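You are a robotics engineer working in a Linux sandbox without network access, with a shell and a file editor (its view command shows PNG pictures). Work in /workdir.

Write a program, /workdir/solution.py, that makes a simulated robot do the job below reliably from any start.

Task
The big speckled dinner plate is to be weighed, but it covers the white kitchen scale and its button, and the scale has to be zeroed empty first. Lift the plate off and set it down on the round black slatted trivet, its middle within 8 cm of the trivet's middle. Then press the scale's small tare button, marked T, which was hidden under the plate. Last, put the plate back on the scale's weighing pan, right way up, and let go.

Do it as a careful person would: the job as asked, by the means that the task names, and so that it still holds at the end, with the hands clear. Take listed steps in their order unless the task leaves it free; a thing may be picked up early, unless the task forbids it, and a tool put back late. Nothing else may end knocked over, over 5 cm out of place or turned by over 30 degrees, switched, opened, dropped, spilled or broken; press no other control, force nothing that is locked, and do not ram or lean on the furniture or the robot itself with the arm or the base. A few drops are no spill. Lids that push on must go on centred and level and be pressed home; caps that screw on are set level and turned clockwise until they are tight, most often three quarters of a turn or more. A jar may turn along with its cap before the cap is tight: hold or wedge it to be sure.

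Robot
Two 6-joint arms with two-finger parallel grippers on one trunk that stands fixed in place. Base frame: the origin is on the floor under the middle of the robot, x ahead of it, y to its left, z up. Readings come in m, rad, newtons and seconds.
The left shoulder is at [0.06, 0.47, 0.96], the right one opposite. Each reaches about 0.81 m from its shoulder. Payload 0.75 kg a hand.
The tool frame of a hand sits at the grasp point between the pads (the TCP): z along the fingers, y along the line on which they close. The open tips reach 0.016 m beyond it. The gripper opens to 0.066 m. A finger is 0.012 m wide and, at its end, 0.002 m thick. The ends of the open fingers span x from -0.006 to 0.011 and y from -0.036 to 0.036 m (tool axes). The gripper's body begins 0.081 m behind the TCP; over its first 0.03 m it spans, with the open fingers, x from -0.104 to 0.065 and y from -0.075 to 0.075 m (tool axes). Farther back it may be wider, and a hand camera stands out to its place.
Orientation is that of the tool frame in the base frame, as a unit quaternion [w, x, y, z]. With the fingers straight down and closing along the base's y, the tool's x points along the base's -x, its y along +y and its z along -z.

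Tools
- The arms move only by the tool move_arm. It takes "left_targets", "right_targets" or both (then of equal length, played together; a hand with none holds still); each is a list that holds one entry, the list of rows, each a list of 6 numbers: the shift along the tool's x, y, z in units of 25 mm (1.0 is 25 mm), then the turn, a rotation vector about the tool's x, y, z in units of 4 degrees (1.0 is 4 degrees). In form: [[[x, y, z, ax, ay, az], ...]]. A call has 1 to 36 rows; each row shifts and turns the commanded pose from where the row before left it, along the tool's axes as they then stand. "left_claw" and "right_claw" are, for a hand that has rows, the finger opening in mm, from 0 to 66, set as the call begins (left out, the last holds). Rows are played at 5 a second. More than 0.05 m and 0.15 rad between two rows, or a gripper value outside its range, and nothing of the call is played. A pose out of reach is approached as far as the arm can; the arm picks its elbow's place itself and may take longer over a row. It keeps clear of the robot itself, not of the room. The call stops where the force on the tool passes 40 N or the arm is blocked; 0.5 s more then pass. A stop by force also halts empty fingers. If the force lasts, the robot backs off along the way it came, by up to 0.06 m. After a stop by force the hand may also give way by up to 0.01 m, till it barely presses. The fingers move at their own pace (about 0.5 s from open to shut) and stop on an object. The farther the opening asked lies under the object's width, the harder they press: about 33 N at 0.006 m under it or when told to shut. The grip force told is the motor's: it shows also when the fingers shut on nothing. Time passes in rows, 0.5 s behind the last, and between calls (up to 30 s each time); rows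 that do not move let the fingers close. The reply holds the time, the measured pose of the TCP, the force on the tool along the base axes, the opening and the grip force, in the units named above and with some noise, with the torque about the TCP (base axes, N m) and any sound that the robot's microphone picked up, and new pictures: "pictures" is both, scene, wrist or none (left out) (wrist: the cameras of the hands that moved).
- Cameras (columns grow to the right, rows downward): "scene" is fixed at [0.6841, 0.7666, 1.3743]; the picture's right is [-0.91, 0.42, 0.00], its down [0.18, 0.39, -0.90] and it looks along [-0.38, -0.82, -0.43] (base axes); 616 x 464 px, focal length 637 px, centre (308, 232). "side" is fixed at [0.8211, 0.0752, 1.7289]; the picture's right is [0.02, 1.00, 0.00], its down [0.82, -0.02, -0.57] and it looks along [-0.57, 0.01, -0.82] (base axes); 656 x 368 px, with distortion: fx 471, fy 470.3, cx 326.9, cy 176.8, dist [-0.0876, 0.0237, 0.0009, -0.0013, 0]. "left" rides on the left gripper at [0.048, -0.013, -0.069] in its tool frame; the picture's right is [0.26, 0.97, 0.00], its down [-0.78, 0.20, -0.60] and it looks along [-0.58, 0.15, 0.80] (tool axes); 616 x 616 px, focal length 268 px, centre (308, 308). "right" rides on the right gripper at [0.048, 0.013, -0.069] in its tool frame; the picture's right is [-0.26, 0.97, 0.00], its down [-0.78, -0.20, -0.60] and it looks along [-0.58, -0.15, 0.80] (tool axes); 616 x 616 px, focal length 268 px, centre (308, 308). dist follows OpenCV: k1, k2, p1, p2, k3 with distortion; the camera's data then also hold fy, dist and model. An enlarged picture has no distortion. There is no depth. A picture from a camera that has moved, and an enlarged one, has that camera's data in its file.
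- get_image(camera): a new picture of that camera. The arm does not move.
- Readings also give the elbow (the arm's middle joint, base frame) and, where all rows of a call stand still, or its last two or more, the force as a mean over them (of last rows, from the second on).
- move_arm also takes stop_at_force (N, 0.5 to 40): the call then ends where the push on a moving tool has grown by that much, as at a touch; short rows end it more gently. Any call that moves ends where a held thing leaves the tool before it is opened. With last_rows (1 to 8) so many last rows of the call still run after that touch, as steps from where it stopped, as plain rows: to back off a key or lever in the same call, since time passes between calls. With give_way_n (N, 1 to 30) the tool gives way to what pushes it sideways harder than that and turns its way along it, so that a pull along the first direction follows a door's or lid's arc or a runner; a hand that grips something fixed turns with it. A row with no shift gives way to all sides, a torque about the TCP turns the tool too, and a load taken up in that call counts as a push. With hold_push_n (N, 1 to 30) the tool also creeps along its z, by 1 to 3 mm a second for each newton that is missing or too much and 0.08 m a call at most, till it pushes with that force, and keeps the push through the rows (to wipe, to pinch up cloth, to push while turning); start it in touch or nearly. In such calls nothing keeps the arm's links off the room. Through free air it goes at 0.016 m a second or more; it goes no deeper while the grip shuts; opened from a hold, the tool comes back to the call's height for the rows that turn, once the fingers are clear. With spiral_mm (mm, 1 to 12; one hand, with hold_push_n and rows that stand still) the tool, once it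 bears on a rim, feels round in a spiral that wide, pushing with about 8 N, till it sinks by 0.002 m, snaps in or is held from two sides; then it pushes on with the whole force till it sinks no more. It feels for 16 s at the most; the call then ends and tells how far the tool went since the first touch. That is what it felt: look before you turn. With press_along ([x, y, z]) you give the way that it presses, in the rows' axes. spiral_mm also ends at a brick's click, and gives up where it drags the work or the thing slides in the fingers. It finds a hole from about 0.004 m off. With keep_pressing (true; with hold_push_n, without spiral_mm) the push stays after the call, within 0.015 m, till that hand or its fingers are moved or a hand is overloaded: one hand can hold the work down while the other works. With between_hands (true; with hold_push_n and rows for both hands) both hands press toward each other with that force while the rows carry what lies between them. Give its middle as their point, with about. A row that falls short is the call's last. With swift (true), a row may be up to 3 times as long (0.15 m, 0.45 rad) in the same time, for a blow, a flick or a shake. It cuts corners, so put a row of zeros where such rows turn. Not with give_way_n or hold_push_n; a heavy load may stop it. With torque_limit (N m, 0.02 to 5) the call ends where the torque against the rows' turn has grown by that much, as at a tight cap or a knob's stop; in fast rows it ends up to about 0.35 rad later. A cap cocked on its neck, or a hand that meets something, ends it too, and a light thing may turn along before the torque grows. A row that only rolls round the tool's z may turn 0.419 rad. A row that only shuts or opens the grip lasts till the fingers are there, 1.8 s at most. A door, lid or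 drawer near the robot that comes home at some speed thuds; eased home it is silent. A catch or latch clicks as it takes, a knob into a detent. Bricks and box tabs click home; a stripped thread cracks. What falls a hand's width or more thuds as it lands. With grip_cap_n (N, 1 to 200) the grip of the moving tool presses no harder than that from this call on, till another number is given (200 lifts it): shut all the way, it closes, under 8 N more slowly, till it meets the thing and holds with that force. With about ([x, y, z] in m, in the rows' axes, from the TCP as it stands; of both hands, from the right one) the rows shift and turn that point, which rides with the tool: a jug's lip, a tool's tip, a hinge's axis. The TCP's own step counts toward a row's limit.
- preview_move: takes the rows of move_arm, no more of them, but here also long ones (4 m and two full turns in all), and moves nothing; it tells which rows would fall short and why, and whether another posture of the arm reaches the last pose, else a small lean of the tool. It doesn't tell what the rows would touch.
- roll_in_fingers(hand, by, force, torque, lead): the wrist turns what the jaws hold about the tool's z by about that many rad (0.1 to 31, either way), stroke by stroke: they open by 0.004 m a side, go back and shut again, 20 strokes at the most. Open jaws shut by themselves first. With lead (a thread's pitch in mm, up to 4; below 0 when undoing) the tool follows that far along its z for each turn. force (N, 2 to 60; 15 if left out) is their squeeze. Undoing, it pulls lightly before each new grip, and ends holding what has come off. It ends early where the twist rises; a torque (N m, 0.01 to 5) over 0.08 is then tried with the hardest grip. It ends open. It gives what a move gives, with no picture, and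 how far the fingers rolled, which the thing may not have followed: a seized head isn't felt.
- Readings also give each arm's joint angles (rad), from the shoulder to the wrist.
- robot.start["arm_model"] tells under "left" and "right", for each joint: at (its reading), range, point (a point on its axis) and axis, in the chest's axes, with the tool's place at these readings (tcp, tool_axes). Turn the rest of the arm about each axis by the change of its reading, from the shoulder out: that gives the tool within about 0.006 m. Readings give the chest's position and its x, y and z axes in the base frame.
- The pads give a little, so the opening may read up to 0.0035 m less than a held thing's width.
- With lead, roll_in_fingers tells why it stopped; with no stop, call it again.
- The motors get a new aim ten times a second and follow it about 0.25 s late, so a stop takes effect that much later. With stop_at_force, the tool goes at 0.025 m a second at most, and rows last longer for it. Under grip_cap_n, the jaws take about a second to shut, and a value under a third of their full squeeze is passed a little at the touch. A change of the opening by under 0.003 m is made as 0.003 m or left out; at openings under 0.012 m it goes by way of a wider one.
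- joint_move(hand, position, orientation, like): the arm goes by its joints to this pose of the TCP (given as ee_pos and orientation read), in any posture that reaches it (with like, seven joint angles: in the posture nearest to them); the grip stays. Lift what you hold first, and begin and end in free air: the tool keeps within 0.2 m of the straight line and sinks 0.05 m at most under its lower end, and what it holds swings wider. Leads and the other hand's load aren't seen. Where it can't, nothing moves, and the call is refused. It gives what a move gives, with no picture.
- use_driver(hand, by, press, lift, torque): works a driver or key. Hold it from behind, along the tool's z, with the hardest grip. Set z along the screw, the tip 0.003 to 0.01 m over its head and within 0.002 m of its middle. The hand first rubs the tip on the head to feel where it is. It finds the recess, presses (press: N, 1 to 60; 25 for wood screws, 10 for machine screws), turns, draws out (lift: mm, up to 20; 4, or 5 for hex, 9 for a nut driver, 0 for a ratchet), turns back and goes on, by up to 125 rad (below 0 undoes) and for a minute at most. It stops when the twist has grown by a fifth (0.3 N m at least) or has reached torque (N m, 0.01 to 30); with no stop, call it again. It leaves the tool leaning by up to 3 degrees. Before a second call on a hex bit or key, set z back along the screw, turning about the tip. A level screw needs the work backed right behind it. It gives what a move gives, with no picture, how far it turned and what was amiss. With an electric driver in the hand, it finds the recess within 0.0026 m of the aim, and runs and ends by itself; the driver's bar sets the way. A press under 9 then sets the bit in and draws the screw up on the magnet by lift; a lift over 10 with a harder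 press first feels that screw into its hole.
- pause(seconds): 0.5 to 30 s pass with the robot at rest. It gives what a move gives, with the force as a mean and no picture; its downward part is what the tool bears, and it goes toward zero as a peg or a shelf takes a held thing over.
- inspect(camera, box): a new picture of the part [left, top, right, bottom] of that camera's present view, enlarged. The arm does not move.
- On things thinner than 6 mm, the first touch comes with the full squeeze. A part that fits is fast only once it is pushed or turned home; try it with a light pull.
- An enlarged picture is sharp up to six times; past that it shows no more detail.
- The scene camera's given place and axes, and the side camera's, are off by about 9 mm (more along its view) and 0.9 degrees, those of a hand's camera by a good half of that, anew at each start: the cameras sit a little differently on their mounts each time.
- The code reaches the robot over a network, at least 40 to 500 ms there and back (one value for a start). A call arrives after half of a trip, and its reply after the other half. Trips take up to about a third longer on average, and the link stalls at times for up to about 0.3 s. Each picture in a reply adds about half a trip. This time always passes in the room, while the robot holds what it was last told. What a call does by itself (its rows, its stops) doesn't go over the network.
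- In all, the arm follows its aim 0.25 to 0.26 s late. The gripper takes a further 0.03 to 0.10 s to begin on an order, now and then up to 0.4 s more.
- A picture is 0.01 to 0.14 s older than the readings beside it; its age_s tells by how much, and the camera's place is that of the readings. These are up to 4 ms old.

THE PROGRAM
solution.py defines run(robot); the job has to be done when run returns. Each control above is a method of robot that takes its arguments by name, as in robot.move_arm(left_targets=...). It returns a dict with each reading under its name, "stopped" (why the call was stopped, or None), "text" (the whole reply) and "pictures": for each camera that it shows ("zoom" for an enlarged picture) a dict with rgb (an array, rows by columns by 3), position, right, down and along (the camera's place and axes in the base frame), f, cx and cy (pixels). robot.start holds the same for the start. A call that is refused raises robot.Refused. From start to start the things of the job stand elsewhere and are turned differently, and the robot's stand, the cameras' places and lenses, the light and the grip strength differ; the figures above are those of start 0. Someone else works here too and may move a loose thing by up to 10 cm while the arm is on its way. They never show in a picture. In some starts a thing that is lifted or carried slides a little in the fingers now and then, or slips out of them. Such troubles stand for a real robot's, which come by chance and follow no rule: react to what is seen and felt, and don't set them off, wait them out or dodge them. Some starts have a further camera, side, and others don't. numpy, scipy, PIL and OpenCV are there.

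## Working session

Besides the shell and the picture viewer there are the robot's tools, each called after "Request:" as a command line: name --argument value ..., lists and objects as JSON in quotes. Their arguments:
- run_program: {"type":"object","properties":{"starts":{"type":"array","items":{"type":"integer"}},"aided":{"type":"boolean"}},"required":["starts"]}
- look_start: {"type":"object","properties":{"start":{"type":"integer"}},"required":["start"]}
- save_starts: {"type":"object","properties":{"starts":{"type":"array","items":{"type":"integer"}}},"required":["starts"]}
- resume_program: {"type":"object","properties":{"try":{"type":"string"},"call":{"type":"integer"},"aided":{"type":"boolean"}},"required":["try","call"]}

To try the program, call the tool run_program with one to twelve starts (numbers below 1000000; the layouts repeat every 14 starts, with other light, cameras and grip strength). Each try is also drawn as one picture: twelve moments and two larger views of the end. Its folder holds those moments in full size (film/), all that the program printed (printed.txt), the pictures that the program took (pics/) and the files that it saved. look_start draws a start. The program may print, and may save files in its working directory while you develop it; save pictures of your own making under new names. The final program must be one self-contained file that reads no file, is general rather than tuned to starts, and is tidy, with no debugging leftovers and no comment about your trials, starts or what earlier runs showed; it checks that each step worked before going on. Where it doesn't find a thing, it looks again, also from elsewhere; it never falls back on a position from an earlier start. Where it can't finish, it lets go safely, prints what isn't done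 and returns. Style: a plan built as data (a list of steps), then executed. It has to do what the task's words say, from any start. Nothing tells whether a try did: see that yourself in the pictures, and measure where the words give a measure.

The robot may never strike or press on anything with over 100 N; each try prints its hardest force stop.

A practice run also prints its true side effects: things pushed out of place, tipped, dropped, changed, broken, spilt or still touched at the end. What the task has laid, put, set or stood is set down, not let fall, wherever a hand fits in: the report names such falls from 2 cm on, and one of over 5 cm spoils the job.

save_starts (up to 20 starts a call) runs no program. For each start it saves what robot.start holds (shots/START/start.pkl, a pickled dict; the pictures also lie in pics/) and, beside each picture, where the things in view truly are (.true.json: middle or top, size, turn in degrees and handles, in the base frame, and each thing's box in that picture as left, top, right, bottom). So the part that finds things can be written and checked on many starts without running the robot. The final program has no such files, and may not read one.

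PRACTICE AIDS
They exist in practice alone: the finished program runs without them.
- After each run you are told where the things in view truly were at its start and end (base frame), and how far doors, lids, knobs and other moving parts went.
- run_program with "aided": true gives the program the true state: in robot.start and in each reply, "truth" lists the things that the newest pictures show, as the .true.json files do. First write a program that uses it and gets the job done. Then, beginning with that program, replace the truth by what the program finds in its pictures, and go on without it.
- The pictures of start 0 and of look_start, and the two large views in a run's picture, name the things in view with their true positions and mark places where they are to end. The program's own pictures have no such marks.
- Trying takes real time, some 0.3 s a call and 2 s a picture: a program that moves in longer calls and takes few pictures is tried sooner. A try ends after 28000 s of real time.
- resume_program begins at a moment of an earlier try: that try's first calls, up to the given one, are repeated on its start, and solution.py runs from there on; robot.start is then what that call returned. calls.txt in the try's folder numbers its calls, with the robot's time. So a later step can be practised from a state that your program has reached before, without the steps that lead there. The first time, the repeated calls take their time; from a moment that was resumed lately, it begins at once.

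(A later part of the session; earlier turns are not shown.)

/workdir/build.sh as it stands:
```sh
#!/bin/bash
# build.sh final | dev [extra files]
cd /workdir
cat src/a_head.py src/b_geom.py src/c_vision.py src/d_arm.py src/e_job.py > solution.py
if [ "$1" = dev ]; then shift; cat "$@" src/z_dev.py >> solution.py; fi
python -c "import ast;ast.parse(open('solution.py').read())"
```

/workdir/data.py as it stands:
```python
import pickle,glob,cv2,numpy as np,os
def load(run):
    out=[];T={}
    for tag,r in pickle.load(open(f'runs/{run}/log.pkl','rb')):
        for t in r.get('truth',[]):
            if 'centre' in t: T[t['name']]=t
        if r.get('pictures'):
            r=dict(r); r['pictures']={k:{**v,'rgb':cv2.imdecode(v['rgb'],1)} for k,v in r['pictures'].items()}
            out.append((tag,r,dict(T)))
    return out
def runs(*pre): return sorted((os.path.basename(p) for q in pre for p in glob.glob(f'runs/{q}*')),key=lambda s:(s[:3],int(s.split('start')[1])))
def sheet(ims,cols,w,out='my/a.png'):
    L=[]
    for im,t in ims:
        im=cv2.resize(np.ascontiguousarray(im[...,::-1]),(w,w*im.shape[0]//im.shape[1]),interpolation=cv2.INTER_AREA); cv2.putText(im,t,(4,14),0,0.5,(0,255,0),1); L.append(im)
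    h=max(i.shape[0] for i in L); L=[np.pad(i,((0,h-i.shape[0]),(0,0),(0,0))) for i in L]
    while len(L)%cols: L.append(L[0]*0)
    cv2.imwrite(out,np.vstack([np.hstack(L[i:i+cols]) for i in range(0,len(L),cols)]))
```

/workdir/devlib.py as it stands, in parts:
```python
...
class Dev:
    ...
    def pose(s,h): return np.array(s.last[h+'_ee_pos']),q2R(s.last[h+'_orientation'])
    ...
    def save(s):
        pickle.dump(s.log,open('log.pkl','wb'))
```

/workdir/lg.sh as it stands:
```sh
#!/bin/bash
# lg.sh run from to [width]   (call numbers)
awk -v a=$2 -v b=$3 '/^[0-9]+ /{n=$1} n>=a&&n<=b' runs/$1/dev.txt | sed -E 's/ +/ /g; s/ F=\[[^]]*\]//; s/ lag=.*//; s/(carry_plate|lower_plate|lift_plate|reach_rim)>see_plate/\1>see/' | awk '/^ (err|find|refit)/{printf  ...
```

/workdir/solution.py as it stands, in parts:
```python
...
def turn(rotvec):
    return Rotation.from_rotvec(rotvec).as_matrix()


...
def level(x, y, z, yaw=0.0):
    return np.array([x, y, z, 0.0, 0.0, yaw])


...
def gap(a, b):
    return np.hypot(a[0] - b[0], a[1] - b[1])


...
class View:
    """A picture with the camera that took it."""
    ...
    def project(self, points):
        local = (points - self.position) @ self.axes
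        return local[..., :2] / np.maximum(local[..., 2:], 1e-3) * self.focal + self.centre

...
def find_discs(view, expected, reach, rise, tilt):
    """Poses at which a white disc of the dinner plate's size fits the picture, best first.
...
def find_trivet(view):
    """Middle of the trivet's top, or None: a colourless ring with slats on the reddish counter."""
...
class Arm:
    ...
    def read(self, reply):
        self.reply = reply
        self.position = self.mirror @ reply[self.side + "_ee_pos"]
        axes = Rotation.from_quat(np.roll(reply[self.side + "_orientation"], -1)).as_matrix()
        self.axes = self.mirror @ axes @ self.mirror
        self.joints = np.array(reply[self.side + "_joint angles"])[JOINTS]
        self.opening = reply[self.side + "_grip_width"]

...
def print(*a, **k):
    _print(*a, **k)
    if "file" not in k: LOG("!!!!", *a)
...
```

```bash
cd /workdir && python rep.py 034 | cut -c1-420; ./lg.sh 034_start6016 26 72 230
```

```text
034_start6013 n=154 gf=33 tilt=9 z=0.979 !DROP at steer 2 !While trying to set the plate down on the trivet: the left arm stopped: the thing lef !While trying to set the plate down on the trivet: the plate is not at its place
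034_start6014 n=121 gf=33 tilt=9 z=0.976 !DROP at steer 4 !While trying to set the plate down on the trivet: the left arm stopped: the thing lef
034_start6015 n=163 gf=28 tilt=24 z=0.989 !DROP at steer 1 !While trying to set the plate down on the trivet: the left arm stopped: the thing lef !While trying to let go: the left arm stopped: the pose is out of reach !While trying to set the plate down on the trivet: the plate is not at its place
034_start6016 n=153 gf=33 tilt=9 z=0.978 !DROP at steer 1 !While trying to set the plate down on the trivet: the left arm stopped: the thing lef !While trying to let go: the left arm stopped: the pose is out of reach !While trying to let go: the left arm stopped: the pose is out of reach !While trying to let go: the left arm stopped: the pose is out of reach !While trying to set the plate down on the trivet: the hand
034_start6017 n=150 gf=24 tilt=14 z=0.97 !DROP at steer 5 !While trying to put the plate back on the pan: the left arm stopped: the thing left t !While trying to put the plate back on the pan: the plate is not at its place
034_start6018 n=167 gf=26 tilt=13 z=0.971 !DROP at steer 5 !While trying to set the plate down on the trivet: the left arm stopped: the thing lef !While trying to set the plate down on the trivet: the plate is not at its place
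034_start6019 n=157 gf=32 tilt=15 z=0.975 !DROP at steer 5 !While trying to put the plate back on the pan: the left arm stopped: the thing left t !While trying to put the plate back on the pan: the plate is not at its place
034_start6020 n=165 gf=27 tilt=18 z=0.971 !DROP at steer 4 !While trying to set the plate down on the trivet: the left arm stopped: the thing lef 46:let_go>bears:plate[-2, 0, 5] !While trying to set the plate down on the trivet: the plate is not at its place 145:slid+5

26 see_trivet PIC right find_trivet -> [ 0.3375 -0.0525 0.928 ] [0. 0. 0.]
27 t=36.6 lift_plate l [0.2992, 0.2071, 0.956] w=0.0038 gf=32.6 plate=([0.401, 0.204, 0.94], 1, -90.0)
28 t=38.6 lift_plate l [0.2986, 0.2064, 0.9974] w=0.0025 gf=33.1 plate=([0.401, 0.204, 0.978], 5, -90.0) err=[-0.6 -0.7 0.4] rot=[-0.5 0.2 -0.3]
29 lift_plate>see PIC right find_discs -> [0.3948 0.2022 0.9878] [ 1.4 4.7 -0. ] find_trivet -> [ 0.3375 -0.0525 0.928 ] [0. 0. 0.]
30 carry_plate>heading_for PREVIEW every row is in reach
31 t=42.1 carry_plate>_dropping>steer l [0.2539, 0.1322, 0.9817] w=0.0027 gf=33.4 plate=([0.356, 0.119, 0.962], 5, -96.0) err=[ 1. -0.4 2.1] rot=[-0.6 0. 0.2]
!!!! DROP at steer 1
32 t=43.8 carry_plate>_dropping l [0.2063, 0.1406, 0.9889] w=0.0295 gf=0.1 plate=([0.343, 0.116, 0.938], 8, -99.0) trivet=([0.343, -0.052, 0.919], 0, -94.0)
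33 t=45.4 carry_plate>_dropping l [0.2063, 0.1413, 0.9889] w=0.0 gf=25.8 
34 t=46.5 carry_plate>_dropping l [0.2063, 0.1416, 0.9885] w=0.0 gf=25.7 
!!!! While trying to set the plate down on the trivet: the left arm stopped: the thing left the fingers
35 t=47.8 let_go>bears_plate l [0.2063, 0.1418, 0.9882] w=0.0 gf=26.3 
36 let_go>bears_plate>glimpse_plate>see_plate PIC right find_discs -> [0.3365 0.1122 0.9541] [11. -1.1 0. ]
37 t=50.1 let_go>bears_plate l [0.206, 0.1394, 1.0044] w=0.0 gf=25.7  err=[-0.3 -2.4 4.2] rot=[-0.5 -0.1 -0.4]
38 let_go>bears_plate>glimpse_plate>see_plate PIC right find_discs -> [0.3364 0.1125 0.9538] [11. -0.8 -0. ]
39 let_go>clear_hand>leave_rim>glimpse_plate>see_plate PIC right find_discs -> [0.3364 0.1126 0.9534] [10.9 -0.9 -0. ]
40 t=52.9 let_go>clear_hand>leave_rim l [0.1984, 0.1412, 1.0077] w=0.0 gf=25.1  err=[-0.2 -0.4 1.1] rot=[-0.2 0.3 0. ]
41 let_go>clear_hand>leave_rim>glimpse_plate>see_plate PIC right find_discs -> [0.3363 0.1125 0.9534] [10.9 -1.2 -0. ]
42 t=55.0 let_go>clear_hand>leave_rim l [0.1894, 0.1433, 1.0092] w=0.0 gf=26.0  err=[-0. -1. -0.2] rot=[-0.3 -0. -0. ]
43 let_go>clear_hand>leave_rim>glimpse_plate>see_plate PIC right find_discs -> [0.3363 0.1128 0.9533] [11.1 -0.9 -0. ]
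44 t=57.2 let_go>clear_hand>leave_rim l [0.1772, 0.1484, 1.0117] w=0.0 gf=25.4  err=[ 0.7 0.3 -1.7] rot=[ 0.3 -0.2 0.1]
45 let_go>clear_hand>leave_rim>glimpse_plate>see_plate PIC right find_discs -> [0.3364 0.1126 0.9534] [10.9 -0.8 -0. ]
46 t=59.5 let_go>clear_hand>leave_rim l [0.1574, 0.1519, 1.0199] w=0.0 gf=25.7 ["left hand out of reach, approached as far as the arm can: row 4 (row 4: the arm would meet the robot's body; short by 0.003 m and 0.0 rad)"]
47 t=60.5 let_go>clear_hand>leave_rim l [0.1573, 0.1523, 1.0195] w=0.0 gf=25.7 
!!!! While trying to let go: the left arm stopped: the pose is out of reach
48 let_go>clear_hand>leave_rim>glimpse_plate>see_plate PIC right find_discs -> [0.3364 0.1122 0.9539] [11. -1.1 -0. ]
49 t=62.2 let_go>clear_hand>leave_rim l [0.1574, 0.1524, 1.0192] w=0.0 gf=25.8 ["left hand out of reach, approached as far as the arm can: row 1 (row 1: the arm would meet the robot's body; short by 0.009 m and 0.017 rad)"]
50 t=63.3 let_go>clear_hand>leave_rim l [0.1574, 0.1526, 1.0189] w=0.0 gf=25.8 
!!!! While trying to let go: the left arm stopped: the pose is out of reach
51 let_go>clear_hand>leave_rim>glimpse_plate>see_plate PIC right find_discs -> [0.3364 0.1123 0.9542] [11. -1.1 -0. ]
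52 t=65.0 let_go>clear_hand>leave_rim l [0.1573, 0.1528, 1.0184] w=0.0 gf=25.6 ["left hand out of reach, approached as far as the arm can: row 1 (row 1: the arm would meet the robot's body; short by 0.009 m and 0.017 rad)"]
53 t=66.0 let_go>clear_hand>leave_rim l [0.1573, 0.153, 1.0181] w=0.0 gf=25.8 
!!!! While trying to let go: the left arm stopped: the pose is out of reach
54 check_on_trivet>see_plate PIC right find_discs -> [0.3364 0.1125 0.9538] [11.1 -0.6 -0. ]
!!!! While trying to set the plate down on the trivet: the hand is still at the plate
55 reach_rim>see PIC right find_discs -> [0.3364 0.1121 0.9542] [11. -0.8 -0. ]
56 reach_rim>heading_for PREVIEW every row is in reach
57 t=69.4 reach_rim>spot l [0.167, 0.1813, 1.0671] w=0.0659 gf=0.1  err=[1.9 1.8 1.6] rot=[-0.1 0.1 0.1]
58 reach_rim>spot PIC left find_discs -> [0.3403 0.1038 0.9642] [ 7.6 -3.1 -0. ]
59 t=71.8 reach_rim l [0.1783, 0.175, 1.0045] w=0.0241 gf=0.0  err=[ 0.9 0.7 -0.3] rot=[-0.1 -0.1 -0.1]
60 t=73.2 reach_rim l [0.1939, 0.168, 0.9876] w=0.0241 gf=0.1  err=[-0.1 0.2 -0.7] rot=[ 0.4 -0. 0.1]
61 reach_rim PIC left refit_rim -> [0.3377 0.1009 0.9594] [ 7.8 -3.1 -0. ]
62 t=75.5 reach_rim l [0.2098, 0.1569, 0.9764] w=0.0241 gf=0.1  err=[-0.8 -0.4 0.4] rot=[0.1 0.1 0.2]
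63 reach_rim PIC left refit_rim -> [0.3359 0.1018 0.9588] [ 8. -2.8 -0. ]
64 reach_rim>see PIC right find_discs -> [0.3365 0.1127 0.9531] [10.9 -1. -0. ]
65 t=78.4 reach_rim l [0.2151, 0.1536, 0.9741] w=0.0241 gf=0.1  err=[-0.6 -1.8 0.8] rot=[-0.1 -0.1 -0.1]
66 t=80.0 reach_rim l [0.2309, 0.15, 0.9674] w=0.0241 gf=0.1  err=[ 1.2 0. -0.3] rot=[-0. -0.1 0.1]
67 t=81.6 reach_rim l [0.2465, 0.1417, 0.961] w=0.0241 gf=0.0  err=[-0.7 -1.4 0.2] rot=[-0.1 0. 0.1]
68 t=83.5 lift_plate l [0.2469, 0.1404, 0.9619] w=0.0031 gf=33.0 plate=([0.344, 0.114, 0.94], 9, -99.0)
69 t=86.0 lift_plate l [0.2457, 0.14, 0.9939] w=0.0027 gf=33.0 plate=([0.344, 0.111, 0.977], 5, -99.0) err=[-1.2 -0.4 2.4] rot=[-0.3 -0.2 0.1]
70 lift_plate>see PIC right find_discs -> [] find_discs -> [0.3393 0.1104 0.9877] [-2.6 4.7 -0. ] find_trivet -> [ 0.3375 -0.0525 0.928 ] [0. 0. 0.]
71 carry_plate>heading_for PREVIEW every row is in reach
72 t=89.3 carry_plate>_dropping>steer l [0.2548, 0.062, 0.975] w=0.0027 gf=32.8 plate=([0.352, 0.028, 0.957], 5, -102.0) err=[-0. -0.4 -1.7] rot=[ 0.2 -0.2 -0.3]
```

```bash
cd /workdir && ./build.sh final && python - <<'E'
import ast,re,collections
src=open('solution.py').read(); t=ast.parse(src)
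names=set()
for n in ast.walk(t):
    if isinstance(n,(ast.FunctionDef,ast.ClassDef)): names.add(n.name)
    if isinstance(n,ast.Name) and isinstance(n.ctx,ast.Store): names.add(n.id)
    if isinstance(n,ast.Attribute) and isinstance(n.ctx,ast.Store): names.add(n.attr)
    if isinstance(n,ast.alias): names.add(n.asname or n.name)
    if isinstance(n,ast.arg): names.add(n.arg)
loads=collections.Counter()
for n in ast.walk(t):
    if isinstance(n,ast.Name) and isinstance(n.ctx,ast.Load): loads[n.id]+=1
    if isinstance(n,ast.Attribute) and isinstance(n.ctx,ast.Load): loads[n.attr]+=1
print('unused',[n for n in names if not loads[n]])
print('lines',src.count('\n'),'longest',max(map(len,src.split('\n'))))
print(re.findall(r'.*(?:open\(|truth|pickle|trial|debug|TODO).*',src))
E
grep -n '#' solution.py
```

```text
unused ['run', '__init__', '_']
lines 902 longest 119
[]
18:# Sizes of the things.
20:SUPPORT_Z = 0.928                       # top of the scale and of the trivet
43:# ---------------------------------------------------------------- geometry
108:# ---------------------------------------------------------------- seeing
275:             ((-5.7, 0.4, 13.7), (-14.8, 2.9, -12.0), 14)]          # a fingertip's outline, mm
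299:# ---------------------------------------------------------------- moving
301:# Reading minus command of each joint (rad) as it turns forward and as it turns back.
304:LAG_BY_REACH = np.array([[0, 28, 0, 0, 0, 0], [0, 112, 0, 0, 0, 0]]) / 1000     # for each metre beyond 0.5
475:# ---------------------------------------------------------------- the job
481:ANYWHERE = level(0.45, 0.05, RIM_Z)                      # middle of a search over the whole counter
482:SIDE_POSTURE = [1.1, 0.2, 0.0, 1.3, 2.6, -1.1, -0.7]     # forearm rolled so that the jaws close vertically
485:RIM_IN_JAWS = np.array([0.0, 0.006, -0.015])             # the rim's edge in tool axes, before shutting
490:# Stances with the fingers steeply down: where the target lies in tool axes, heading and pitch in degrees.
494:FLAT = 3.5                                               # degrees
495:ON_COUNTER = [0.05, 0.05, 0.002, 0.005, 0.005, 0.3]      # leeway of the scale's pose for the observer
496:FROM_HAND = [0.05, 0.05, 0.015, 0.05, 0.05, 0.3]         # and for the hand's camera
528:    # Looking
629:    # Checks
656:    # The hand
728:        lowest = short_of_rim(0.0)[2] + COUNTER_Z + PLATE_HEIGHT - self.near_edge()[2]     # fingertip on the counter
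```

Request:
run_program --starts '[7001,7002,7003,7004,7005,7006,7007,7008,7009,7010,7011,7012]'

```text
start 7001: the program ran to its end; ended at 122 s after 115 calls; force stops 0; side effects: none; picture: runs/035_start7001/film.png
truly, at the start (base frame, m): dinner plate middle [0.449, 0.205, 0.939], turned -90.0 degrees; trivet top [0.394, -0.056, 0.928], turned 11.0 degrees; kitchen scale pan top [0.489, 0.205, 0.928], turned -90.0 degrees; kitchen scale middle [0.471, 0.205, 0.919], turned -90.0 degrees; serving plate middle [0.68, 0.275, 0.92], turned -90.0 degrees; trivet middle [0.394, -0.056, 0.919], turned 11.0 degrees; chilli seed bowl middle [0.64, -0.5, 0.929], turned -90.0 degrees; teaspoon middle [0.69, 0.445, 0.917], turned -10.0 degrees; sauce bowl middle [0.665, 0.035, 0.944], turned -90.0 degrees; front left burner knob middle [0.522, -0.772, 0.954], turned to 0.0 degrees (shut 0.0, open 170.0); garlic bulb middle [0.65, 0.585, 0.947], turned -70.0 degrees; tablespoon middle [0.625, -0.335, 0.919], turned 82.0 degrees
truly, at the end (base frame, m): dinner plate middle [0.482, 0.205, 0.939], turned -87.0 degrees; trivet top [0.394, -0.056, 0.928], turned 11.0 degrees; kitchen scale tare button middle [0.385, 0.15, 0.929], slid to -0.0 (shut 0.0, open 0.002); kitchen scale pan top [0.489, 0.205, 0.928], turned -90.0 degrees; kitchen scale middle [0.471, 0.205, 0.919], turned -90.0 degrees; trivet middle [0.394, -0.056, 0.919], turned 11.0 degrees; serving plate middle [0.68, 0.275, 0.92], turned -90.0 degrees; sauce bowl middle [0.665, 0.035, 0.944], turned -90.0 degrees; tablespoon middle [0.625, -0.335, 0.919], turned 82.0 degrees
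truly, parts that move: front left burner knob turns from 0 (shut) to 170 (open) degrees: 0 at the start, 0 to 0 on the way, 0 at the end; kitchen scale tare button slides from 0 (shut) to 2 (open) mm: -0 at the start, -0 to 2 on the way, -0 at the end; right pan cupboard door turns from 0 (shut) to 108 (open) degrees: 0 at the start, 0 to 0 on the way, 0 at the end; top drawer unit drawer slides from 0 (shut) to 475 (open) mm: 0 at the start, 0 to 0 on the way, 0 at the end
Done: the plate is back on the zeroed scale.

start 7002: the program ran to its end; ended at 148 s after 118 calls; force stops 0; side effects: none; picture: runs/035_start7002/film.png
truly, at the start (base frame, m): dinner plate middle [0.449, 0.255, 0.939], turned -90.0 degrees; trivet top [0.409, -0.025, 0.928], turned -114.0 degrees; kitchen scale tare button middle [0.385, 0.2, 0.929], slid to -0.0 (shut 0.0, open 0.002); kitchen scale pan top [0.489, 0.255, 0.928], turned -90.0 degrees; kitchen scale middle [0.471, 0.255, 0.919], turned -90.0 degrees; front left burner knob middle [0.522, -0.722, 0.954], turned to 0.0 degrees (shut 0.0, open 170.0); chilli seed bowl middle [0.64, -0.45, 0.929], turned -90.0 degrees; trivet middle [0.409, -0.025, 0.919], turned -114.0 degrees; steel skimmer middle [0.608, -0.765, 1.103], turned -142.0 degrees
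truly, at the end (base frame, m): dinner plate middle [0.485, 0.251, 0.939], turned -88.0 degrees; trivet top [0.41, -0.025, 0.928], turned -114.0 degrees; kitchen scale tare button middle [0.386, 0.199, 0.929], slid to -0.0 (shut 0.0, open 0.002); kitchen scale pan top [0.489, 0.256, 0.928], turned -89.0 degrees; kitchen scale middle [0.471, 0.256, 0.919], turned -89.0 degrees; trivet middle [0.41, -0.025, 0.919], turned -114.0 degrees; serving plate middle [0.68, 0.325, 0.92], turned -90.0 degrees; sauce bowl middle [0.665, 0.085, 0.944], turned -90.0 degrees; tablespoon middle [0.625, -0.285, 0.919], turned 82.0 degrees
truly, parts that move: kitchen scale tare button slides from 0 (shut) to 2 (open) mm: -0 at the start, -0 to 2 on the way, -0 at the end; front left burner knob turns from 0 (shut) to 170 (open) degrees: 0 at the start, 0 to 0 on the way, 0 at the end; right pan cupboard door turns from 0 (shut) to 108 (open) degrees: 0 at the start, 0 to 0 on the way, 0 at the end; top drawer unit drawer slides from 0 (shut) to 475 (open) mm: 0 at the start, 0 to 0 on the way, 0 at the end
Done: the plate is back on the zeroed scale.

start 7003: the program ran to its end; ended at 162 s after 115 calls; force stops 0; side effects: none; picture: runs/035_start7003/film.png
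truly, at the start (base frame, m): dinner plate middle [0.499, 0.155, 0.939], turned -90.0 degrees; trivet top [0.481, -0.085, 0.928], turned -122.0 degrees; kitchen scale tare button middle [0.435, 0.1, 0.929], slid to -0.0 (shut 0.0, open 0.002); kitchen scale pan top [0.539, 0.155, 0.928], turned -90.0 degrees; trivet middle [0.481, -0.085, 0.919], turned -122.0 degrees; kitchen scale middle [0.521, 0.155, 0.919], turned -90.0 degrees
truly, at the end (base frame, m): dinner plate middle [0.532, 0.153, 0.939], turned -89.0 degrees; trivet top [0.481, -0.085, 0.928], turned -122.0 degrees; kitchen scale tare button middle [0.435, 0.1, 0.929], slid to -0.0 (shut 0.0, open 0.002); kitchen scale pan top [0.539, 0.155, 0.928], turned -90.0 degrees; kitchen scale middle [0.521, 0.155, 0.919], turned -90.0 degrees; trivet middle [0.481, -0.085, 0.919], turned -122.0 degrees; serving plate middle [0.73, 0.225, 0.92], turned -90.0 degrees; sauce bowl middle [0.715, -0.015, 0.944], turned -90.0 degrees
truly, parts that move: kitchen scale tare button slides from 0 (shut) to 2 (open) mm: -0 at the start, -0 to 2 on the way, -0 at the end; right pan cupboard door turns from 0 (shut) to 108 (open) degrees: 0 at the start, 0 to 0 on the way, 0 at the end; top drawer unit drawer slides from 0 (shut) to 475 (open) mm: 0 at the start, 0 to 0 on the way, 0 at the end
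Done: the plate is back on the zeroed scale.

start 7004: the program ran to its end; ended at 149 s after 119 calls; force stops 0; side effects: none; picture: runs/035_start7004/film.png
truly, at the start (base frame, m): dinner plate middle [0.399, 0.255, 0.939], turned -90.0 degrees; trivet top [0.356, 0.033, 0.928], turned 63.0 degrees; kitchen scale tare button middle [0.335, 0.2, 0.929], slid to -0.0 (shut 0.0, open 0.002); kitchen scale pan top [0.439, 0.255, 0.928], turned -90.0 degrees; kitchen scale middle [0.421, 0.255, 0.919], turned -90.0 degrees; igniter button middle [0.49, -0.657, 0.951], slid to -0.0 (shut 0.0, open 0.006); front left burner knob middle [0.472, -0.722, 0.954], turned to 0.0 degrees (shut 0.0, open 170.0); chilli seed bowl middle [0.59, -0.45, 0.929], turned -90.0 degrees; trivet middle [0.356, 0.033, 0.919], turned 63.0 degrees; steel skimmer middle [0.558, -0.765, 1.103], turned -142.0 degrees; steel kadai middle [0.622, -0.71, 1.076], turned -89.0 degrees; serving plate middle [0.63, 0.325, 0.92], turned -90.0 degrees; tablespoon middle [0.575, -0.285, 0.919], turned 82.0 degrees; pan support middle [0.622, -0.71, 1.012], turned -43.0 degrees
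truly, at the end (base frame, m): dinner plate middle [0.433, 0.258, 0.939], turned -88.0 degrees; trivet top [0.356, 0.033, 0.928], turned 63.0 degrees; kitchen scale tare button middle [0.335, 0.2, 0.929], slid to -0.0 (shut 0.0, open 0.002); kitchen scale pan top [0.439, 0.255, 0.928], turned -90.0 degrees; kitchen scale middle [0.421, 0.255, 0.919], turned -90.0 degrees; trivet middle [0.356, 0.033, 0.919], turned 63.0 degrees; serving plate middle [0.63, 0.325, 0.92], turned -90.0 degrees; tablespoon middle [0.575, -0.285, 0.919], turned 82.0 degrees; sauce bowl middle [0.615, 0.085, 0.944], turned -90.0 degrees
truly, parts that move: kitchen scale tare button slides from 0 (shut) to 2 (open) mm: -0 at the start, -0 to 2 on the way, -0 at the end; igniter button slides from 0 (shut) to 6 (open) mm: -0 at the start, -0 to -0 on the way, -0 at the end; front left burner knob turns from 0 (shut) to 170 (open) degrees: 0 at the start, 0 to 0 on the way, 0 at the end; right pan cupboard door turns from 0 (shut) to 108 (open) degrees: 0 at the start, 0 to 0 on the way, 0 at the end; top drawer unit drawer slides from 0 (shut) to 475 (open) mm: 0 at the start, 0 to 0 on the way, 0 at the end
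Done: the plate is back on the zeroed scale.

start 7005: the program ran to its end; ended at 115 s after 118 calls; force stops 0; side effects: none; picture: runs/035_start7005/film.png
truly, at the start (base frame, m): dinner plate middle [0.399, 0.205, 0.939], turned -90.0 degrees; trivet top [0.39, 0.004, 0.928], turned -87.0 degrees; kitchen scale pan top [0.439, 0.205, 0.928], turned -90.0 degrees; kitchen scale middle [0.421, 0.205, 0.919], turned -90.0 degrees; chilli seed bowl middle [0.59, -0.5, 0.929], turned -90.0 degrees; trivet middle [0.39, 0.004, 0.919], turned -87.0 degrees; serving plate middle [0.63, 0.275, 0.92], turned -90.0 degrees; front left burner knob middle [0.472, -0.772, 0.954], turned to 0.0 degrees (shut 0.0, open 170.0); tablespoon middle [0.575, -0.335, 0.919], turned 82.0 degrees; steel skimmer middle [0.558, -0.815, 1.103], turned -142.0 degrees; steel kadai middle [0.622, -0.76, 1.076], turned -89.0 degrees; teaspoon middle [0.64, 0.445, 0.917], turned -10.0 degrees
truly, at the end (base frame, m): dinner plate middle [0.432, 0.202, 0.939], turned -86.0 degrees; trivet top [0.39, 0.004, 0.928], turned -87.0 degrees; kitchen scale tare button middle [0.335, 0.15, 0.929], slid to -0.0 (shut 0.0, open 0.002); kitchen scale pan top [0.439, 0.205, 0.928], turned -90.0 degrees; kitchen scale middle [0.421, 0.205, 0.919], turned -90.0 degrees; trivet middle [0.39, 0.004, 0.919], turned -87.0 degrees; serving plate middle [0.63, 0.275, 0.92], turned -90.0 degrees; tablespoon middle [0.575, -0.335, 0.919], turned 82.0 degrees; sauce bowl middle [0.615, 0.035, 0.944], turned -90.0 degrees
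truly, parts that move: front left burner knob turns from 0 (shut) to 170 (open) degrees: 0 at the start, 0 to 0 on the way, 0 at the end; kitchen scale tare button slides from 0 (shut) to 2 (open) mm: -0 at the start, -0 to 2 on the way, -0 at the end; right pan cupboard door turns from 0 (shut) to 108 (open) degrees: 0 at the start, 0 to 0 on the way, 0 at the end; top drawer unit drawer slides from 0 (shut) to 475 (open) mm: 0 at the start, 0 to 0 on the way, 0 at the end
Done: the plate is back on the zeroed scale.

start 7006: the program ran to its end; ended at 146 s after 118 calls; force stops 0; side effects: none; picture: runs/035_start7006/film.png
truly, at the start (base frame, m): dinner plate middle [0.399, 0.055, 0.939], turned -90.0 degrees; trivet top [0.395, -0.168, 0.928], turned 14.0 degrees; kitchen scale tare button middle [0.335, 0.0, 0.929], slid to -0.0 (shut 0.0, open 0.002); kitchen scale pan top [0.439, 0.055, 0.928], turned -90.0 degrees; trivet middle [0.395, -0.168, 0.919], turned 14.0 degrees; kitchen scale middle [0.421, 0.055, 0.919], turned -90.0 degrees; sauce bowl middle [0.615, -0.115, 0.944], turned -90.0 degrees; serving plate middle [0.63, 0.125, 0.92], turned -90.0 degrees; tablespoon middle [0.575, -0.485, 0.919], turned 82.0 degrees; fried fish piece middle [0.691, -0.305, 0.928], turned -179.0 degrees
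truly, at the end (base frame, m): dinner plate middle [0.434, 0.057, 0.939], turned -84.0 degrees; trivet top [0.395, -0.168, 0.928], turned 14.0 degrees; kitchen scale tare button middle [0.335, 0.0, 0.929], slid to -0.0 (shut 0.0, open 0.002); kitchen scale pan top [0.439, 0.055, 0.928], turned -90.0 degrees; kitchen scale middle [0.421, 0.055, 0.919], turned -90.0 degrees; trivet middle [0.395, -0.168, 0.919], turned 14.0 degrees; sauce bowl middle [0.615, -0.115, 0.944], turned -90.0 degrees; serving plate middle [0.63, 0.125, 0.92], turned -90.0 degrees
truly, parts that move: kitchen scale tare button slides from 0 (shut) to 2 (open) mm: -0 at the start, -0 to 2 on the way, -0 at the end; right pan cupboard door turns from 0 (shut) to 108 (open) degrees: 0 at the start, 0 to 0 on the way, 0 at the end; top drawer unit drawer slides from 0 (shut) to 475 (open) mm: 0 at the start, 0 to 0 on the way, 0 at the end
Done: the plate is back on the zeroed scale.

start 7007: the program ran to its end; ended at 134 s after 118 calls; force stops 0; side effects: none; picture: runs/035_start7007/film.png
truly, at the start (base frame, m): dinner plate middle [0.449, 0.205, 0.939], turned -90.0 degrees; trivet top [0.438, -0.067, 0.928], turned 25.0 degrees; kitchen scale tare button middle [0.385, 0.15, 0.929], slid to -0.0 (shut 0.0, open 0.002); kitchen scale pan top [0.489, 0.205, 0.928], turned -90.0 degrees; trivet middle [0.438, -0.067, 0.919], turned 25.0 degrees; kitchen scale middle [0.471, 0.205, 0.919], turned -90.0 degrees; sauce bowl middle [0.665, 0.035, 0.944], turned -90.0 degrees; serving plate middle [0.68, 0.275, 0.92], turned -90.0 degrees
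truly, at the end (base frame, m): dinner plate middle [0.484, 0.202, 0.939], turned -86.0 degrees; trivet top [0.438, -0.067, 0.928], turned 25.0 degrees; kitchen scale tare button middle [0.385, 0.15, 0.929], slid to -0.0 (shut 0.0, open 0.002); kitchen scale pan top [0.489, 0.205, 0.928], turned -90.0 degrees; kitchen scale middle [0.471, 0.205, 0.919], turned -90.0 degrees; trivet middle [0.438, -0.067, 0.919], turned 25.0 degrees; serving plate middle [0.68, 0.275, 0.92], turned -90.0 degrees; sauce bowl middle [0.665, 0.035, 0.944], turned -90.0 degrees; tablespoon middle [0.625, -0.335, 0.919], turned 82.0 degrees
truly, parts that move: kitchen scale tare button slides from 0 (shut) to 2 (open) mm: -0 at the start, -0 to 2 on the way, -0 at the end; right pan cupboard door turns from 0 (shut) to 108 (open) degrees: 0 at the start, 0 to 0 on the way, 0 at the end; top drawer unit drawer slides from 0 (shut) to 475 (open) mm: 0 at the start, 0 to 0 on the way, 0 at the end
Done: the plate is back on the zeroed scale.

start 7008: the program ran to its end; ended at 156 s after 118 calls; force stops 0; side effects: none; picture: runs/035_start7008/film.png
truly, at the start (base frame, m): dinner plate middle [0.449, 0.205, 0.939], turned -90.0 degrees; trivet top [0.456, -0.066, 0.928], turned -100.0 degrees; kitchen scale pan top [0.489, 0.205, 0.928], turned -90.0 degrees; trivet middle [0.456, -0.066, 0.919], turned -100.0 degrees; kitchen scale middle [0.471, 0.205, 0.919], turned -90.0 degrees; sauce bowl middle [0.665, 0.035, 0.944], turned -90.0 degrees; serving plate middle [0.68, 0.275, 0.92], turned -90.0 degrees
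truly, at the end (base frame, m): dinner plate middle [0.486, 0.199, 0.939], turned -92.0 degrees; trivet top [0.456, -0.066, 0.928], turned -100.0 degrees; kitchen scale tare button middle [0.385, 0.15, 0.929], slid to -0.0 (shut 0.0, open 0.002); kitchen scale pan top [0.489, 0.205, 0.928], turned -90.0 degrees; kitchen scale middle [0.471, 0.205, 0.919], turned -90.0 degrees; trivet middle [0.456, -0.066, 0.919], turned -100.0 degrees; serving plate middle [0.68, 0.275, 0.92], turned -90.0 degrees; sauce bowl middle [0.665, 0.035, 0.944], turned -90.0 degrees; tablespoon middle [0.625, -0.335, 0.919], turned 82.0 degrees
truly, parts that move: kitchen scale tare button slides from 0 (shut) to 2 (open) mm: -0 at the start, -0 to 2 on the way, -0 at the end; right pan cupboard door turns from 0 (shut) to 108 (open) degrees: 0 at the start, 0 to 0 on the way, 0 at the end; top drawer unit drawer slides from 0 (shut) to 475 (open) mm: 0 at the start, 0 to 0 on the way, 0 at the end; second drawer unit drawer slides from 0 (shut) to 475 (open) mm: 0 at the start, 0 to 0 on the way, 0 at the end
Done: the plate is back on the zeroed scale.

start 7009: the program ran to its end; ended at 118 s after 118 calls; force stops 0; side effects: none; picture: runs/035_start7009/film.png
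truly, at the start (base frame, m): dinner plate middle [0.399, 0.205, 0.939], turned -90.0 degrees; trivet top [0.377, -0.042, 0.928], turned 127.0 degrees; kitchen scale pan top [0.439, 0.205, 0.928], turned -90.0 degrees; kitchen scale middle [0.421, 0.205, 0.919], turned -90.0 degrees; serving plate middle [0.63, 0.275, 0.92], turned -90.0 degrees; trivet middle [0.377, -0.042, 0.919], turned 127.0 degrees; chilli seed bowl middle [0.59, -0.5, 0.929], turned -90.0 degrees; sauce bowl middle [0.615, 0.035, 0.944], turned -90.0 degrees; front left burner knob middle [0.472, -0.772, 0.954], turned to 0.0 degrees (shut 0.0, open 170.0); tablespoon middle [0.575, -0.335, 0.919], turned 82.0 degrees; teaspoon middle [0.64, 0.445, 0.917], turned -10.0 degrees; steel skimmer middle [0.558, -0.815, 1.103], turned -142.0 degrees; steel kadai middle [0.622, -0.76, 1.076], turned -89.0 degrees; garlic bulb middle [0.6, 0.585, 0.947], turned -70.0 degrees
truly, at the end (base frame, m): dinner plate middle [0.433, 0.203, 0.939], turned -79.0 degrees; trivet top [0.377, -0.042, 0.928], turned 127.0 degrees; kitchen scale tare button middle [0.336, 0.15, 0.929], slid to -0.0 (shut 0.0, open 0.002); kitchen scale pan top [0.439, 0.206, 0.928], turned -89.0 degrees; kitchen scale middle [0.421, 0.206, 0.919], turned -89.0 degrees; trivet middle [0.377, -0.042, 0.919], turned 127.0 degrees; serving plate middle [0.63, 0.275, 0.92], turned -90.0 degrees; tablespoon middle [0.575, -0.335, 0.919], turned 82.0 degrees; sauce bowl middle [0.615, 0.035, 0.944], turned -90.0 degrees
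truly, parts that move: front left burner knob turns from 0 (shut) to 170 (open) degrees: 0 at the start, 0 to 0 on the way, 0 at the end; kitchen scale tare button slides from 0 (shut) to 2 (open) mm: -0 at the start, -0 to 2 on the way, -0 at the end; right pan cupboard door turns from 0 (shut) to 108 (open) degrees: 0 at the start, 0 to 0 on the way, 0 at the end; top drawer unit drawer slides from 0 (shut) to 475 (open) mm: 0 at the start, 0 to 0 on the way, 0 at the end
Done: the plate is back on the zeroed scale.

start 7010: the program ran to its end; ended at 182 s after 117 calls; force stops 0; side effects: none; picture: runs/035_start7010/film.png
truly, at the start (base frame, m): dinner plate middle [0.399, 0.205, 0.939], turned -90.0 degrees; trivet top [0.343, -0.052, 0.928], turned -93.0 degrees; kitchen scale pan top [0.439, 0.205, 0.928], turned -90.0 degrees; kitchen scale middle [0.421, 0.205, 0.919], turned -90.0 degrees; igniter button middle [0.49, -0.707, 0.951], slid to -0.0 (shut 0.0, open 0.006); chilli seed bowl middle [0.59, -0.5, 0.929], turned -90.0 degrees; front left burner knob middle [0.472, -0.772, 0.954], turned to 0.0 degrees (shut 0.0, open 170.0); tablespoon middle [0.575, -0.335, 0.919], turned 82.0 degrees; serving plate middle [0.63, 0.275, 0.92], turned -90.0 degrees; steel skimmer middle [0.558, -0.815, 1.103], turned -142.0 degrees; steel kadai middle [0.622, -0.76, 1.076], turned -89.0 degrees; teaspoon middle [0.64, 0.445, 0.917], turned -10.0 degrees; garlic bulb middle [0.6, 0.585, 0.947], turned -70.0 degrees
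truly, at the end (base frame, m): dinner plate middle [0.433, 0.204, 0.939], turned -88.0 degrees; trivet top [0.343, -0.052, 0.928], turned -93.0 degrees; kitchen scale tare button middle [0.335, 0.15, 0.929], slid to -0.0 (shut 0.0, open 0.002); kitchen scale pan top [0.439, 0.205, 0.928], turned -90.0 degrees; kitchen scale middle [0.421, 0.205, 0.919], turned -90.0 degrees; trivet middle [0.343, -0.052, 0.919], turned -93.0 degrees; serving plate middle [0.63, 0.275, 0.92], turned -90.0 degrees; sauce bowl middle [0.615, 0.035, 0.944], turned -90.0 degrees; tablespoon middle [0.575, -0.335, 0.919], turned 82.0 degrees
truly, parts that move: igniter button slides from 0 (shut) to 6 (open) mm: -0 at the start, -0 to -0 on the way, -0 at the end; front left burner knob turns from 0 (shut) to 170 (open) degrees: 0 at the start, 0 to 0 on the way, 0 at the end; kitchen scale tare button slides from 0 (shut) to 2 (open) mm: -0 at the start, -0 to 2 on the way, -0 at the end; right pan cupboard door turns from 0 (shut) to 108 (open) degrees: 0 at the start, 0 to 0 on the way, 0 at the end; top drawer unit drawer slides from 0 (shut) to 475 (open) mm: 0 at the start, 0 to 0 on the way, 0 at the end
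Done: the plate is back on the zeroed scale.

start 7011: the program ran to its end; ended at 151 s after 115 calls; force stops 0; side effects: none; picture: runs/035_start7011/film.png
truly, at the start (base frame, m): dinner plate middle [0.449, 0.205, 0.939], turned -90.0 degrees; trivet top [0.424, -0.015, 0.928], turned 93.0 degrees; kitchen scale pan top [0.489, 0.205, 0.928], turned -90.0 degrees; kitchen scale middle [0.471, 0.205, 0.919], turned -90.0 degrees; trivet middle [0.424, -0.015, 0.919], turned 93.0 degrees; igniter button middle [0.54, -0.707, 0.951], slid to -0.0 (shut 0.0, open 0.006); chilli seed bowl middle [0.64, -0.5, 0.929], turned -90.0 degrees; tablespoon middle [0.625, -0.335, 0.919], turned 82.0 degrees
truly, at the end (base frame, m): dinner plate middle [0.485, 0.204, 0.939], turned -90.0 degrees; trivet top [0.424, -0.015, 0.928], turned 93.0 degrees; kitchen scale tare button middle [0.385, 0.15, 0.929], slid to -0.0 (shut 0.0, open 0.002); kitchen scale pan top [0.489, 0.205, 0.928], turned -90.0 degrees; kitchen scale middle [0.471, 0.205, 0.919], turned -90.0 degrees; trivet middle [0.424, -0.015, 0.919], turned 93.0 degrees; serving plate middle [0.68, 0.275, 0.92], turned -90.0 degrees; sauce bowl middle [0.665, 0.035, 0.944], turned -90.0 degrees; tablespoon middle [0.625, -0.335, 0.919], turned 82.0 degrees
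truly, parts that move: igniter button slides from 0 (shut) to 6 (open) mm: -0 at the start, -0 to -0 on the way, -0 at the end; kitchen scale tare button slides from 0 (shut) to 2 (open) mm: -0 at the start, -0 to 2 on the way, -0 at the end; right pan cupboard door turns from 0 (shut) to 108 (open) degrees: 0 at the start, 0 to 0 on the way, 0 at the end; top drawer unit drawer slides from 0 (shut) to 475 (open) mm: 0 at the start, 0 to 0 on the way, 0 at the end
Done: the plate is back on the zeroed scale.

start 7012: the program ran to its end; ended at 136 s after 121 calls; force stops 0; side effects: none; picture: runs/035_start7012/film.png
truly, at the start (base frame, m): dinner plate middle [0.499, 0.205, 0.939], turned -90.0 degrees; trivet top [0.48, -0.214, 0.928], turned -70.0 degrees; kitchen scale pan top [0.539, 0.205, 0.928], turned -90.0 degrees; trivet middle [0.48, -0.214, 0.919], turned -70.0 degrees; kitchen scale middle [0.521, 0.205, 0.919], turned -90.0 degrees; chilli middle [0.695, 0.72, 0.931], turned -95.0 degrees
truly, at the end (base frame, m): dinner plate middle [0.531, 0.203, 0.939], turned -85.0 degrees; trivet top [0.48, -0.214, 0.928], turned -70.0 degrees; kitchen scale tare button middle [0.435, 0.15, 0.929], slid to -0.0 (shut 0.0, open 0.002); kitchen scale pan top [0.539, 0.205, 0.928], turned -90.0 degrees; kitchen scale middle [0.521, 0.205, 0.919], turned -90.0 degrees; trivet middle [0.48, -0.214, 0.919], turned -70.0 degrees; serving plate middle [0.73, 0.275, 0.92], turned -90.0 degrees; sauce bowl middle [0.715, 0.035, 0.944], turned -90.0 degrees
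truly, parts that move: kitchen scale tare button slides from 0 (shut) to 2 (open) mm: -0 at the start, -0 to 2 on the way, -0 at the end; right pan cupboard door turns from 0 (shut) to 108 (open) degrees: 0 at the start, 0 to 0 on the way, 0 at the end; top drawer unit drawer slides from 0 (shut) to 475 (open) mm: 0 at the start, 0 to 0 on the way, 0 at the end; second drawer unit drawer slides from 0 (shut) to 475 (open) mm: 0 at the start, 0 to 0 on the way, 0 at the end
Done: the plate is back on the zeroed scale.
```

View /workdir/runs/035_start7005/film.png

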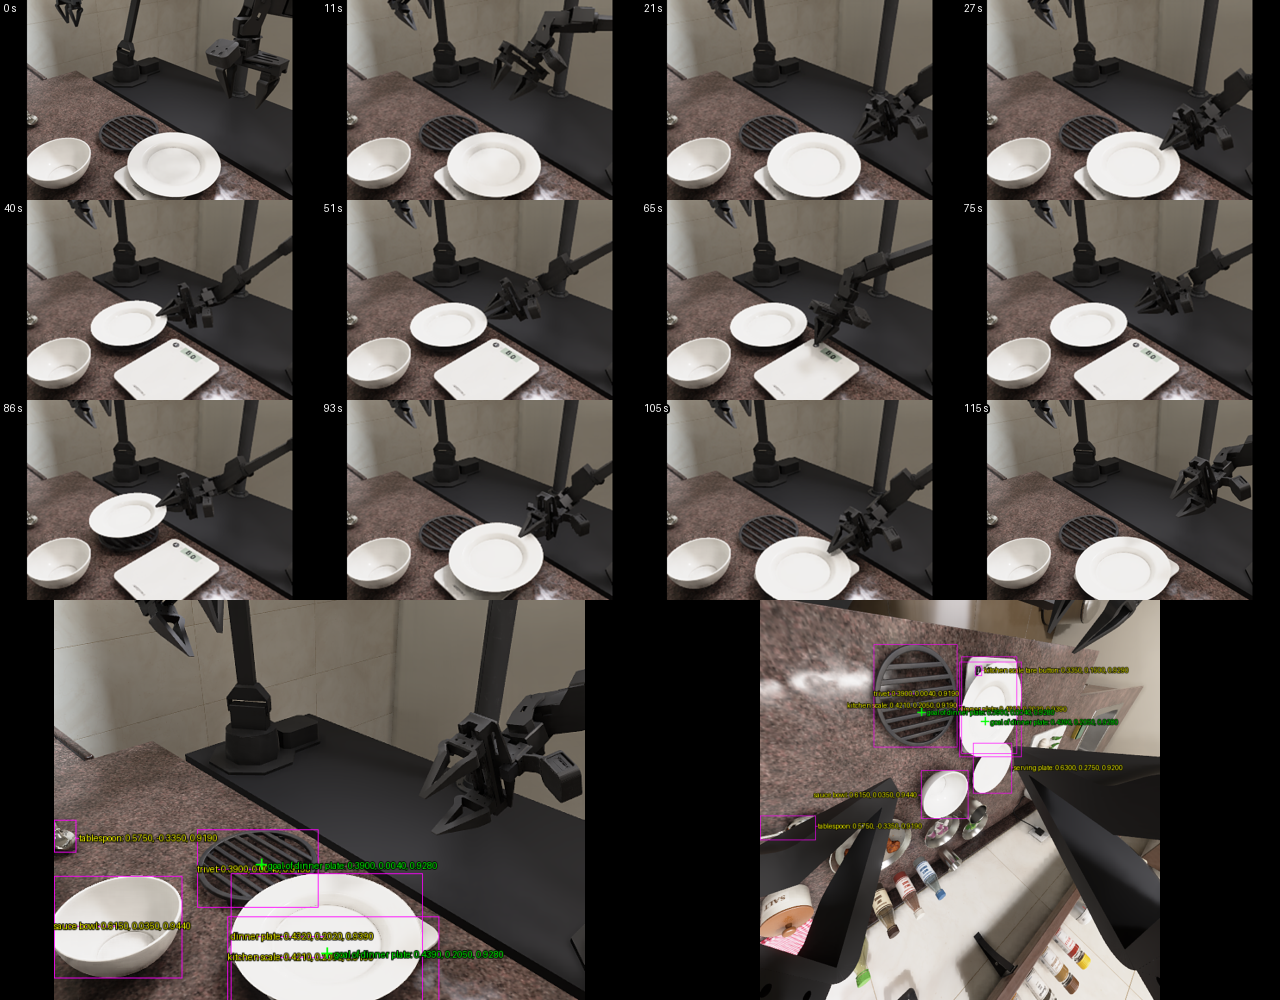

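```bash
cd /workdir && ls runs/035_start7005 runs/035_start7005/film; ls runs/035_start7005/pics | tr '\n' ' ' | cut -c1-1500; echo; sed -n '55,78p' runs/035_start7005/calls.txt | cut -c1-200; cat runs/035_start7005/pics/$(ls runs/035_start7005/pics | grep json | sed -n 20p) | cut -c1-600
```

```text
runs/035_start7005:
calls.txt
film
film.png
pics
printed.txt
solution.py

runs/035_start7005/film:
00_0s.png
01_11s.png
02_21s.png
03_27s.png
04_40s.png
05_51s.png
06_65s.png
07_75s.png
08_86s.png
09_93s.png
10_105s.png
11_115s.png
000_left.json 000_left.png 000_right.json 000_right.png 000_scene.json 000_scene.png 000_side.json 000_side.png 001_right.json 001_right.png 003_right.json 003_right.png 004_right.json 004_right.png 007_right.json 007_right.png 012_left.json 012_left.png 014_left.json 014_left.png 015_right.json 015_right.png 019_left.json 019_left.png 022_left.json 022_left.png 024_left.json 024_left.png 025_right.json 025_right.png 030_right.json 030_right.png 034_right.json 034_right.png 037_right.json 037_right.png 041_right.json 041_right.png 044_right.json 044_right.png 047_right.json 047_right.png 050_right.json 050_right.png 056_right.json 056_right.png 058_right.json 058_right.png 060_right.json 060_right.png 063_right.json 063_right.png 065_right.json 065_right.png 067_right.json 067_right.png 068_right.json 068_right.png 071_left.json 071_left.png 073_left.json 073_left.png 075_left.json 075_left.png 082_right.json 082_right.png 083_right.json 083_right.png 087_left.json 087_left.png 091_left.json 091_left.png 093_left.json 093_left.png 094_right.json 094_right.png 101_right.json 101_right.png 105_right.json 105_right.png 108_right.json 108_right.png 112_right.json 112_right.png 115_right.json 115_right.png 117_right.json 117_right.png 123_right.json 123_right.png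 126_right.json 126_right.png 128_right.json 128_right.png 130_right.json 130_right.png 133_right.json 133_right.png 137_right.json 137_right.png 

55 52.7 s move_arm
56 52.8 s get_image
57 54.7 s move_arm
58 54.8 s get_image
59 55.0 s get_image
60 57.7 s move_arm
61 57.8 s get_image
62 59.6 s move_arm
63 59.7 s get_image
64 60.8 s move_arm
65 60.8 s get_image
66 62.3 s move_arm
67 64.8 s move_arm
68 66.6 s move_arm
69 68.2 s move_arm
70 69.0 s joint_move
71 69.1 s get_image
72 69.5 s get_image
73 69.9 s preview_move
74 72.3 s move_arm
75 72.4 s get_image
76 74.0 s move_arm
77 75.4 s move_arm
78 75.5 s get_image
{"position": [0.3069, -0.193, 1.2851], "right": [-0.0092, 0.7688, 0.6393], "down": [0.7828, -0.3923, 0.4831], "along": [0.6223, 0.5049, -0.5982], "f": 267.8, "cx": 308.0, "cy": 308.0, "age_s": 0.11}
```

```bash
cd /workdir && cat > measure.py <<'E'
import sys,glob,json,re,numpy as np,cv2
from PIL import Image
import solution as S
def view(f):
    p={k:(np.array(v) if isinstance(v,list) else v) for k,v in json.load(open(f[:-4]+'.json')).items()}
    p['rgb']=np.array(Image.open(f).convert('RGB')); return S.View(p,S.PLAIN)
def flat(v,pose):
    R=S.turn([-pose[3],-pose[4],0]); return R, v.position+R@(pose[:3]-v.position)
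tiles=[]
for run in sorted(glob.glob(f'runs/{sys.argv[1]}_start*')):
    pics=sorted(glob.glob(run+'/pics/*.png')); pics=[p for p in pics if not p.split('/')[-1].startswith('000')]
    kinds=''.join('L' if 'left' in p else 'R' for p in pics)
    m=list(re.finditer('LLL+',kinds))[-2]          # the looks at the button
    after=pics[m.end()]; before=pics[kinds.index('L')-1]
    a,b=view(after),view(before)
    plate=S.find_discs(a,S.level(0.42,-0.07,S.RIM_Z),0.2,0.06,10)[0]
    R,c=flat(a,plate); b.axes=R@b.axes; b.position=b.position+(S.RIM_Z-c[2])*S.UP
    t=S.find_trivet(b)
    print(run,'plate-trivet %.0f mm'%(1000*S.gap(c,t)),open(run+'/printed.txt').read().strip(),flush=True)
    im=a.rgb[20:340,100:520].astype(np.uint8).copy()
    a.axes=R@a.axes; a.position=a.position+(S.RIM_Z-c[2])*S.UP
    cv2.polylines(im,[(a.project(t[:3]+S.CIRCLE*S.TRIVET_RADIUS)-[100,20]).astype(np.int32)],True,(255,0,0),1)
    cv2.putText(im,run[-4:],(4,16),0,0.6,(255,255,0),2); tiles.append(cv2.resize(im,(315,240),interpolation=cv2.INTER_AREA))
while len(tiles)%4: tiles.append(0*tiles[0])
Image.fromarray(np.vstack([np.hstack(tiles[i:i+4]) for i in range(0,len(tiles),4)])).save('my/at_press.png')
E
python measure.py 035
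```

```text
runs/035_start7001 plate-trivet 9 mm Done: the plate is back on the zeroed scale.
runs/035_start7002 plate-trivet 11 mm Done: the plate is back on the zeroed scale.
runs/035_start7003 plate-trivet 5 mm Done: the plate is back on the zeroed scale.
runs/035_start7004 plate-trivet 4 mm Done: the plate is back on the zeroed scale.
runs/035_start7005 plate-trivet 13 mm Done: the plate is back on the zeroed scale.
runs/035_start7006 plate-trivet 11 mm Done: the plate is back on the zeroed scale.
runs/035_start7007 plate-trivet 13 mm Done: the plate is back on the zeroed scale.
runs/035_start7008 plate-trivet 8 mm Done: the plate is back on the zeroed scale.
runs/035_start7009 plate-trivet 4 mm Done: the plate is back on the zeroed scale.
runs/035_start7010 plate-trivet 10 mm Done: the plate is back on the zeroed scale.
runs/035_start7011 plate-trivet 13 mm Done: the plate is back on the zeroed scale.
runs/035_start7012 plate-trivet 50 mm Done: the plate is back on the zeroed scale.
```

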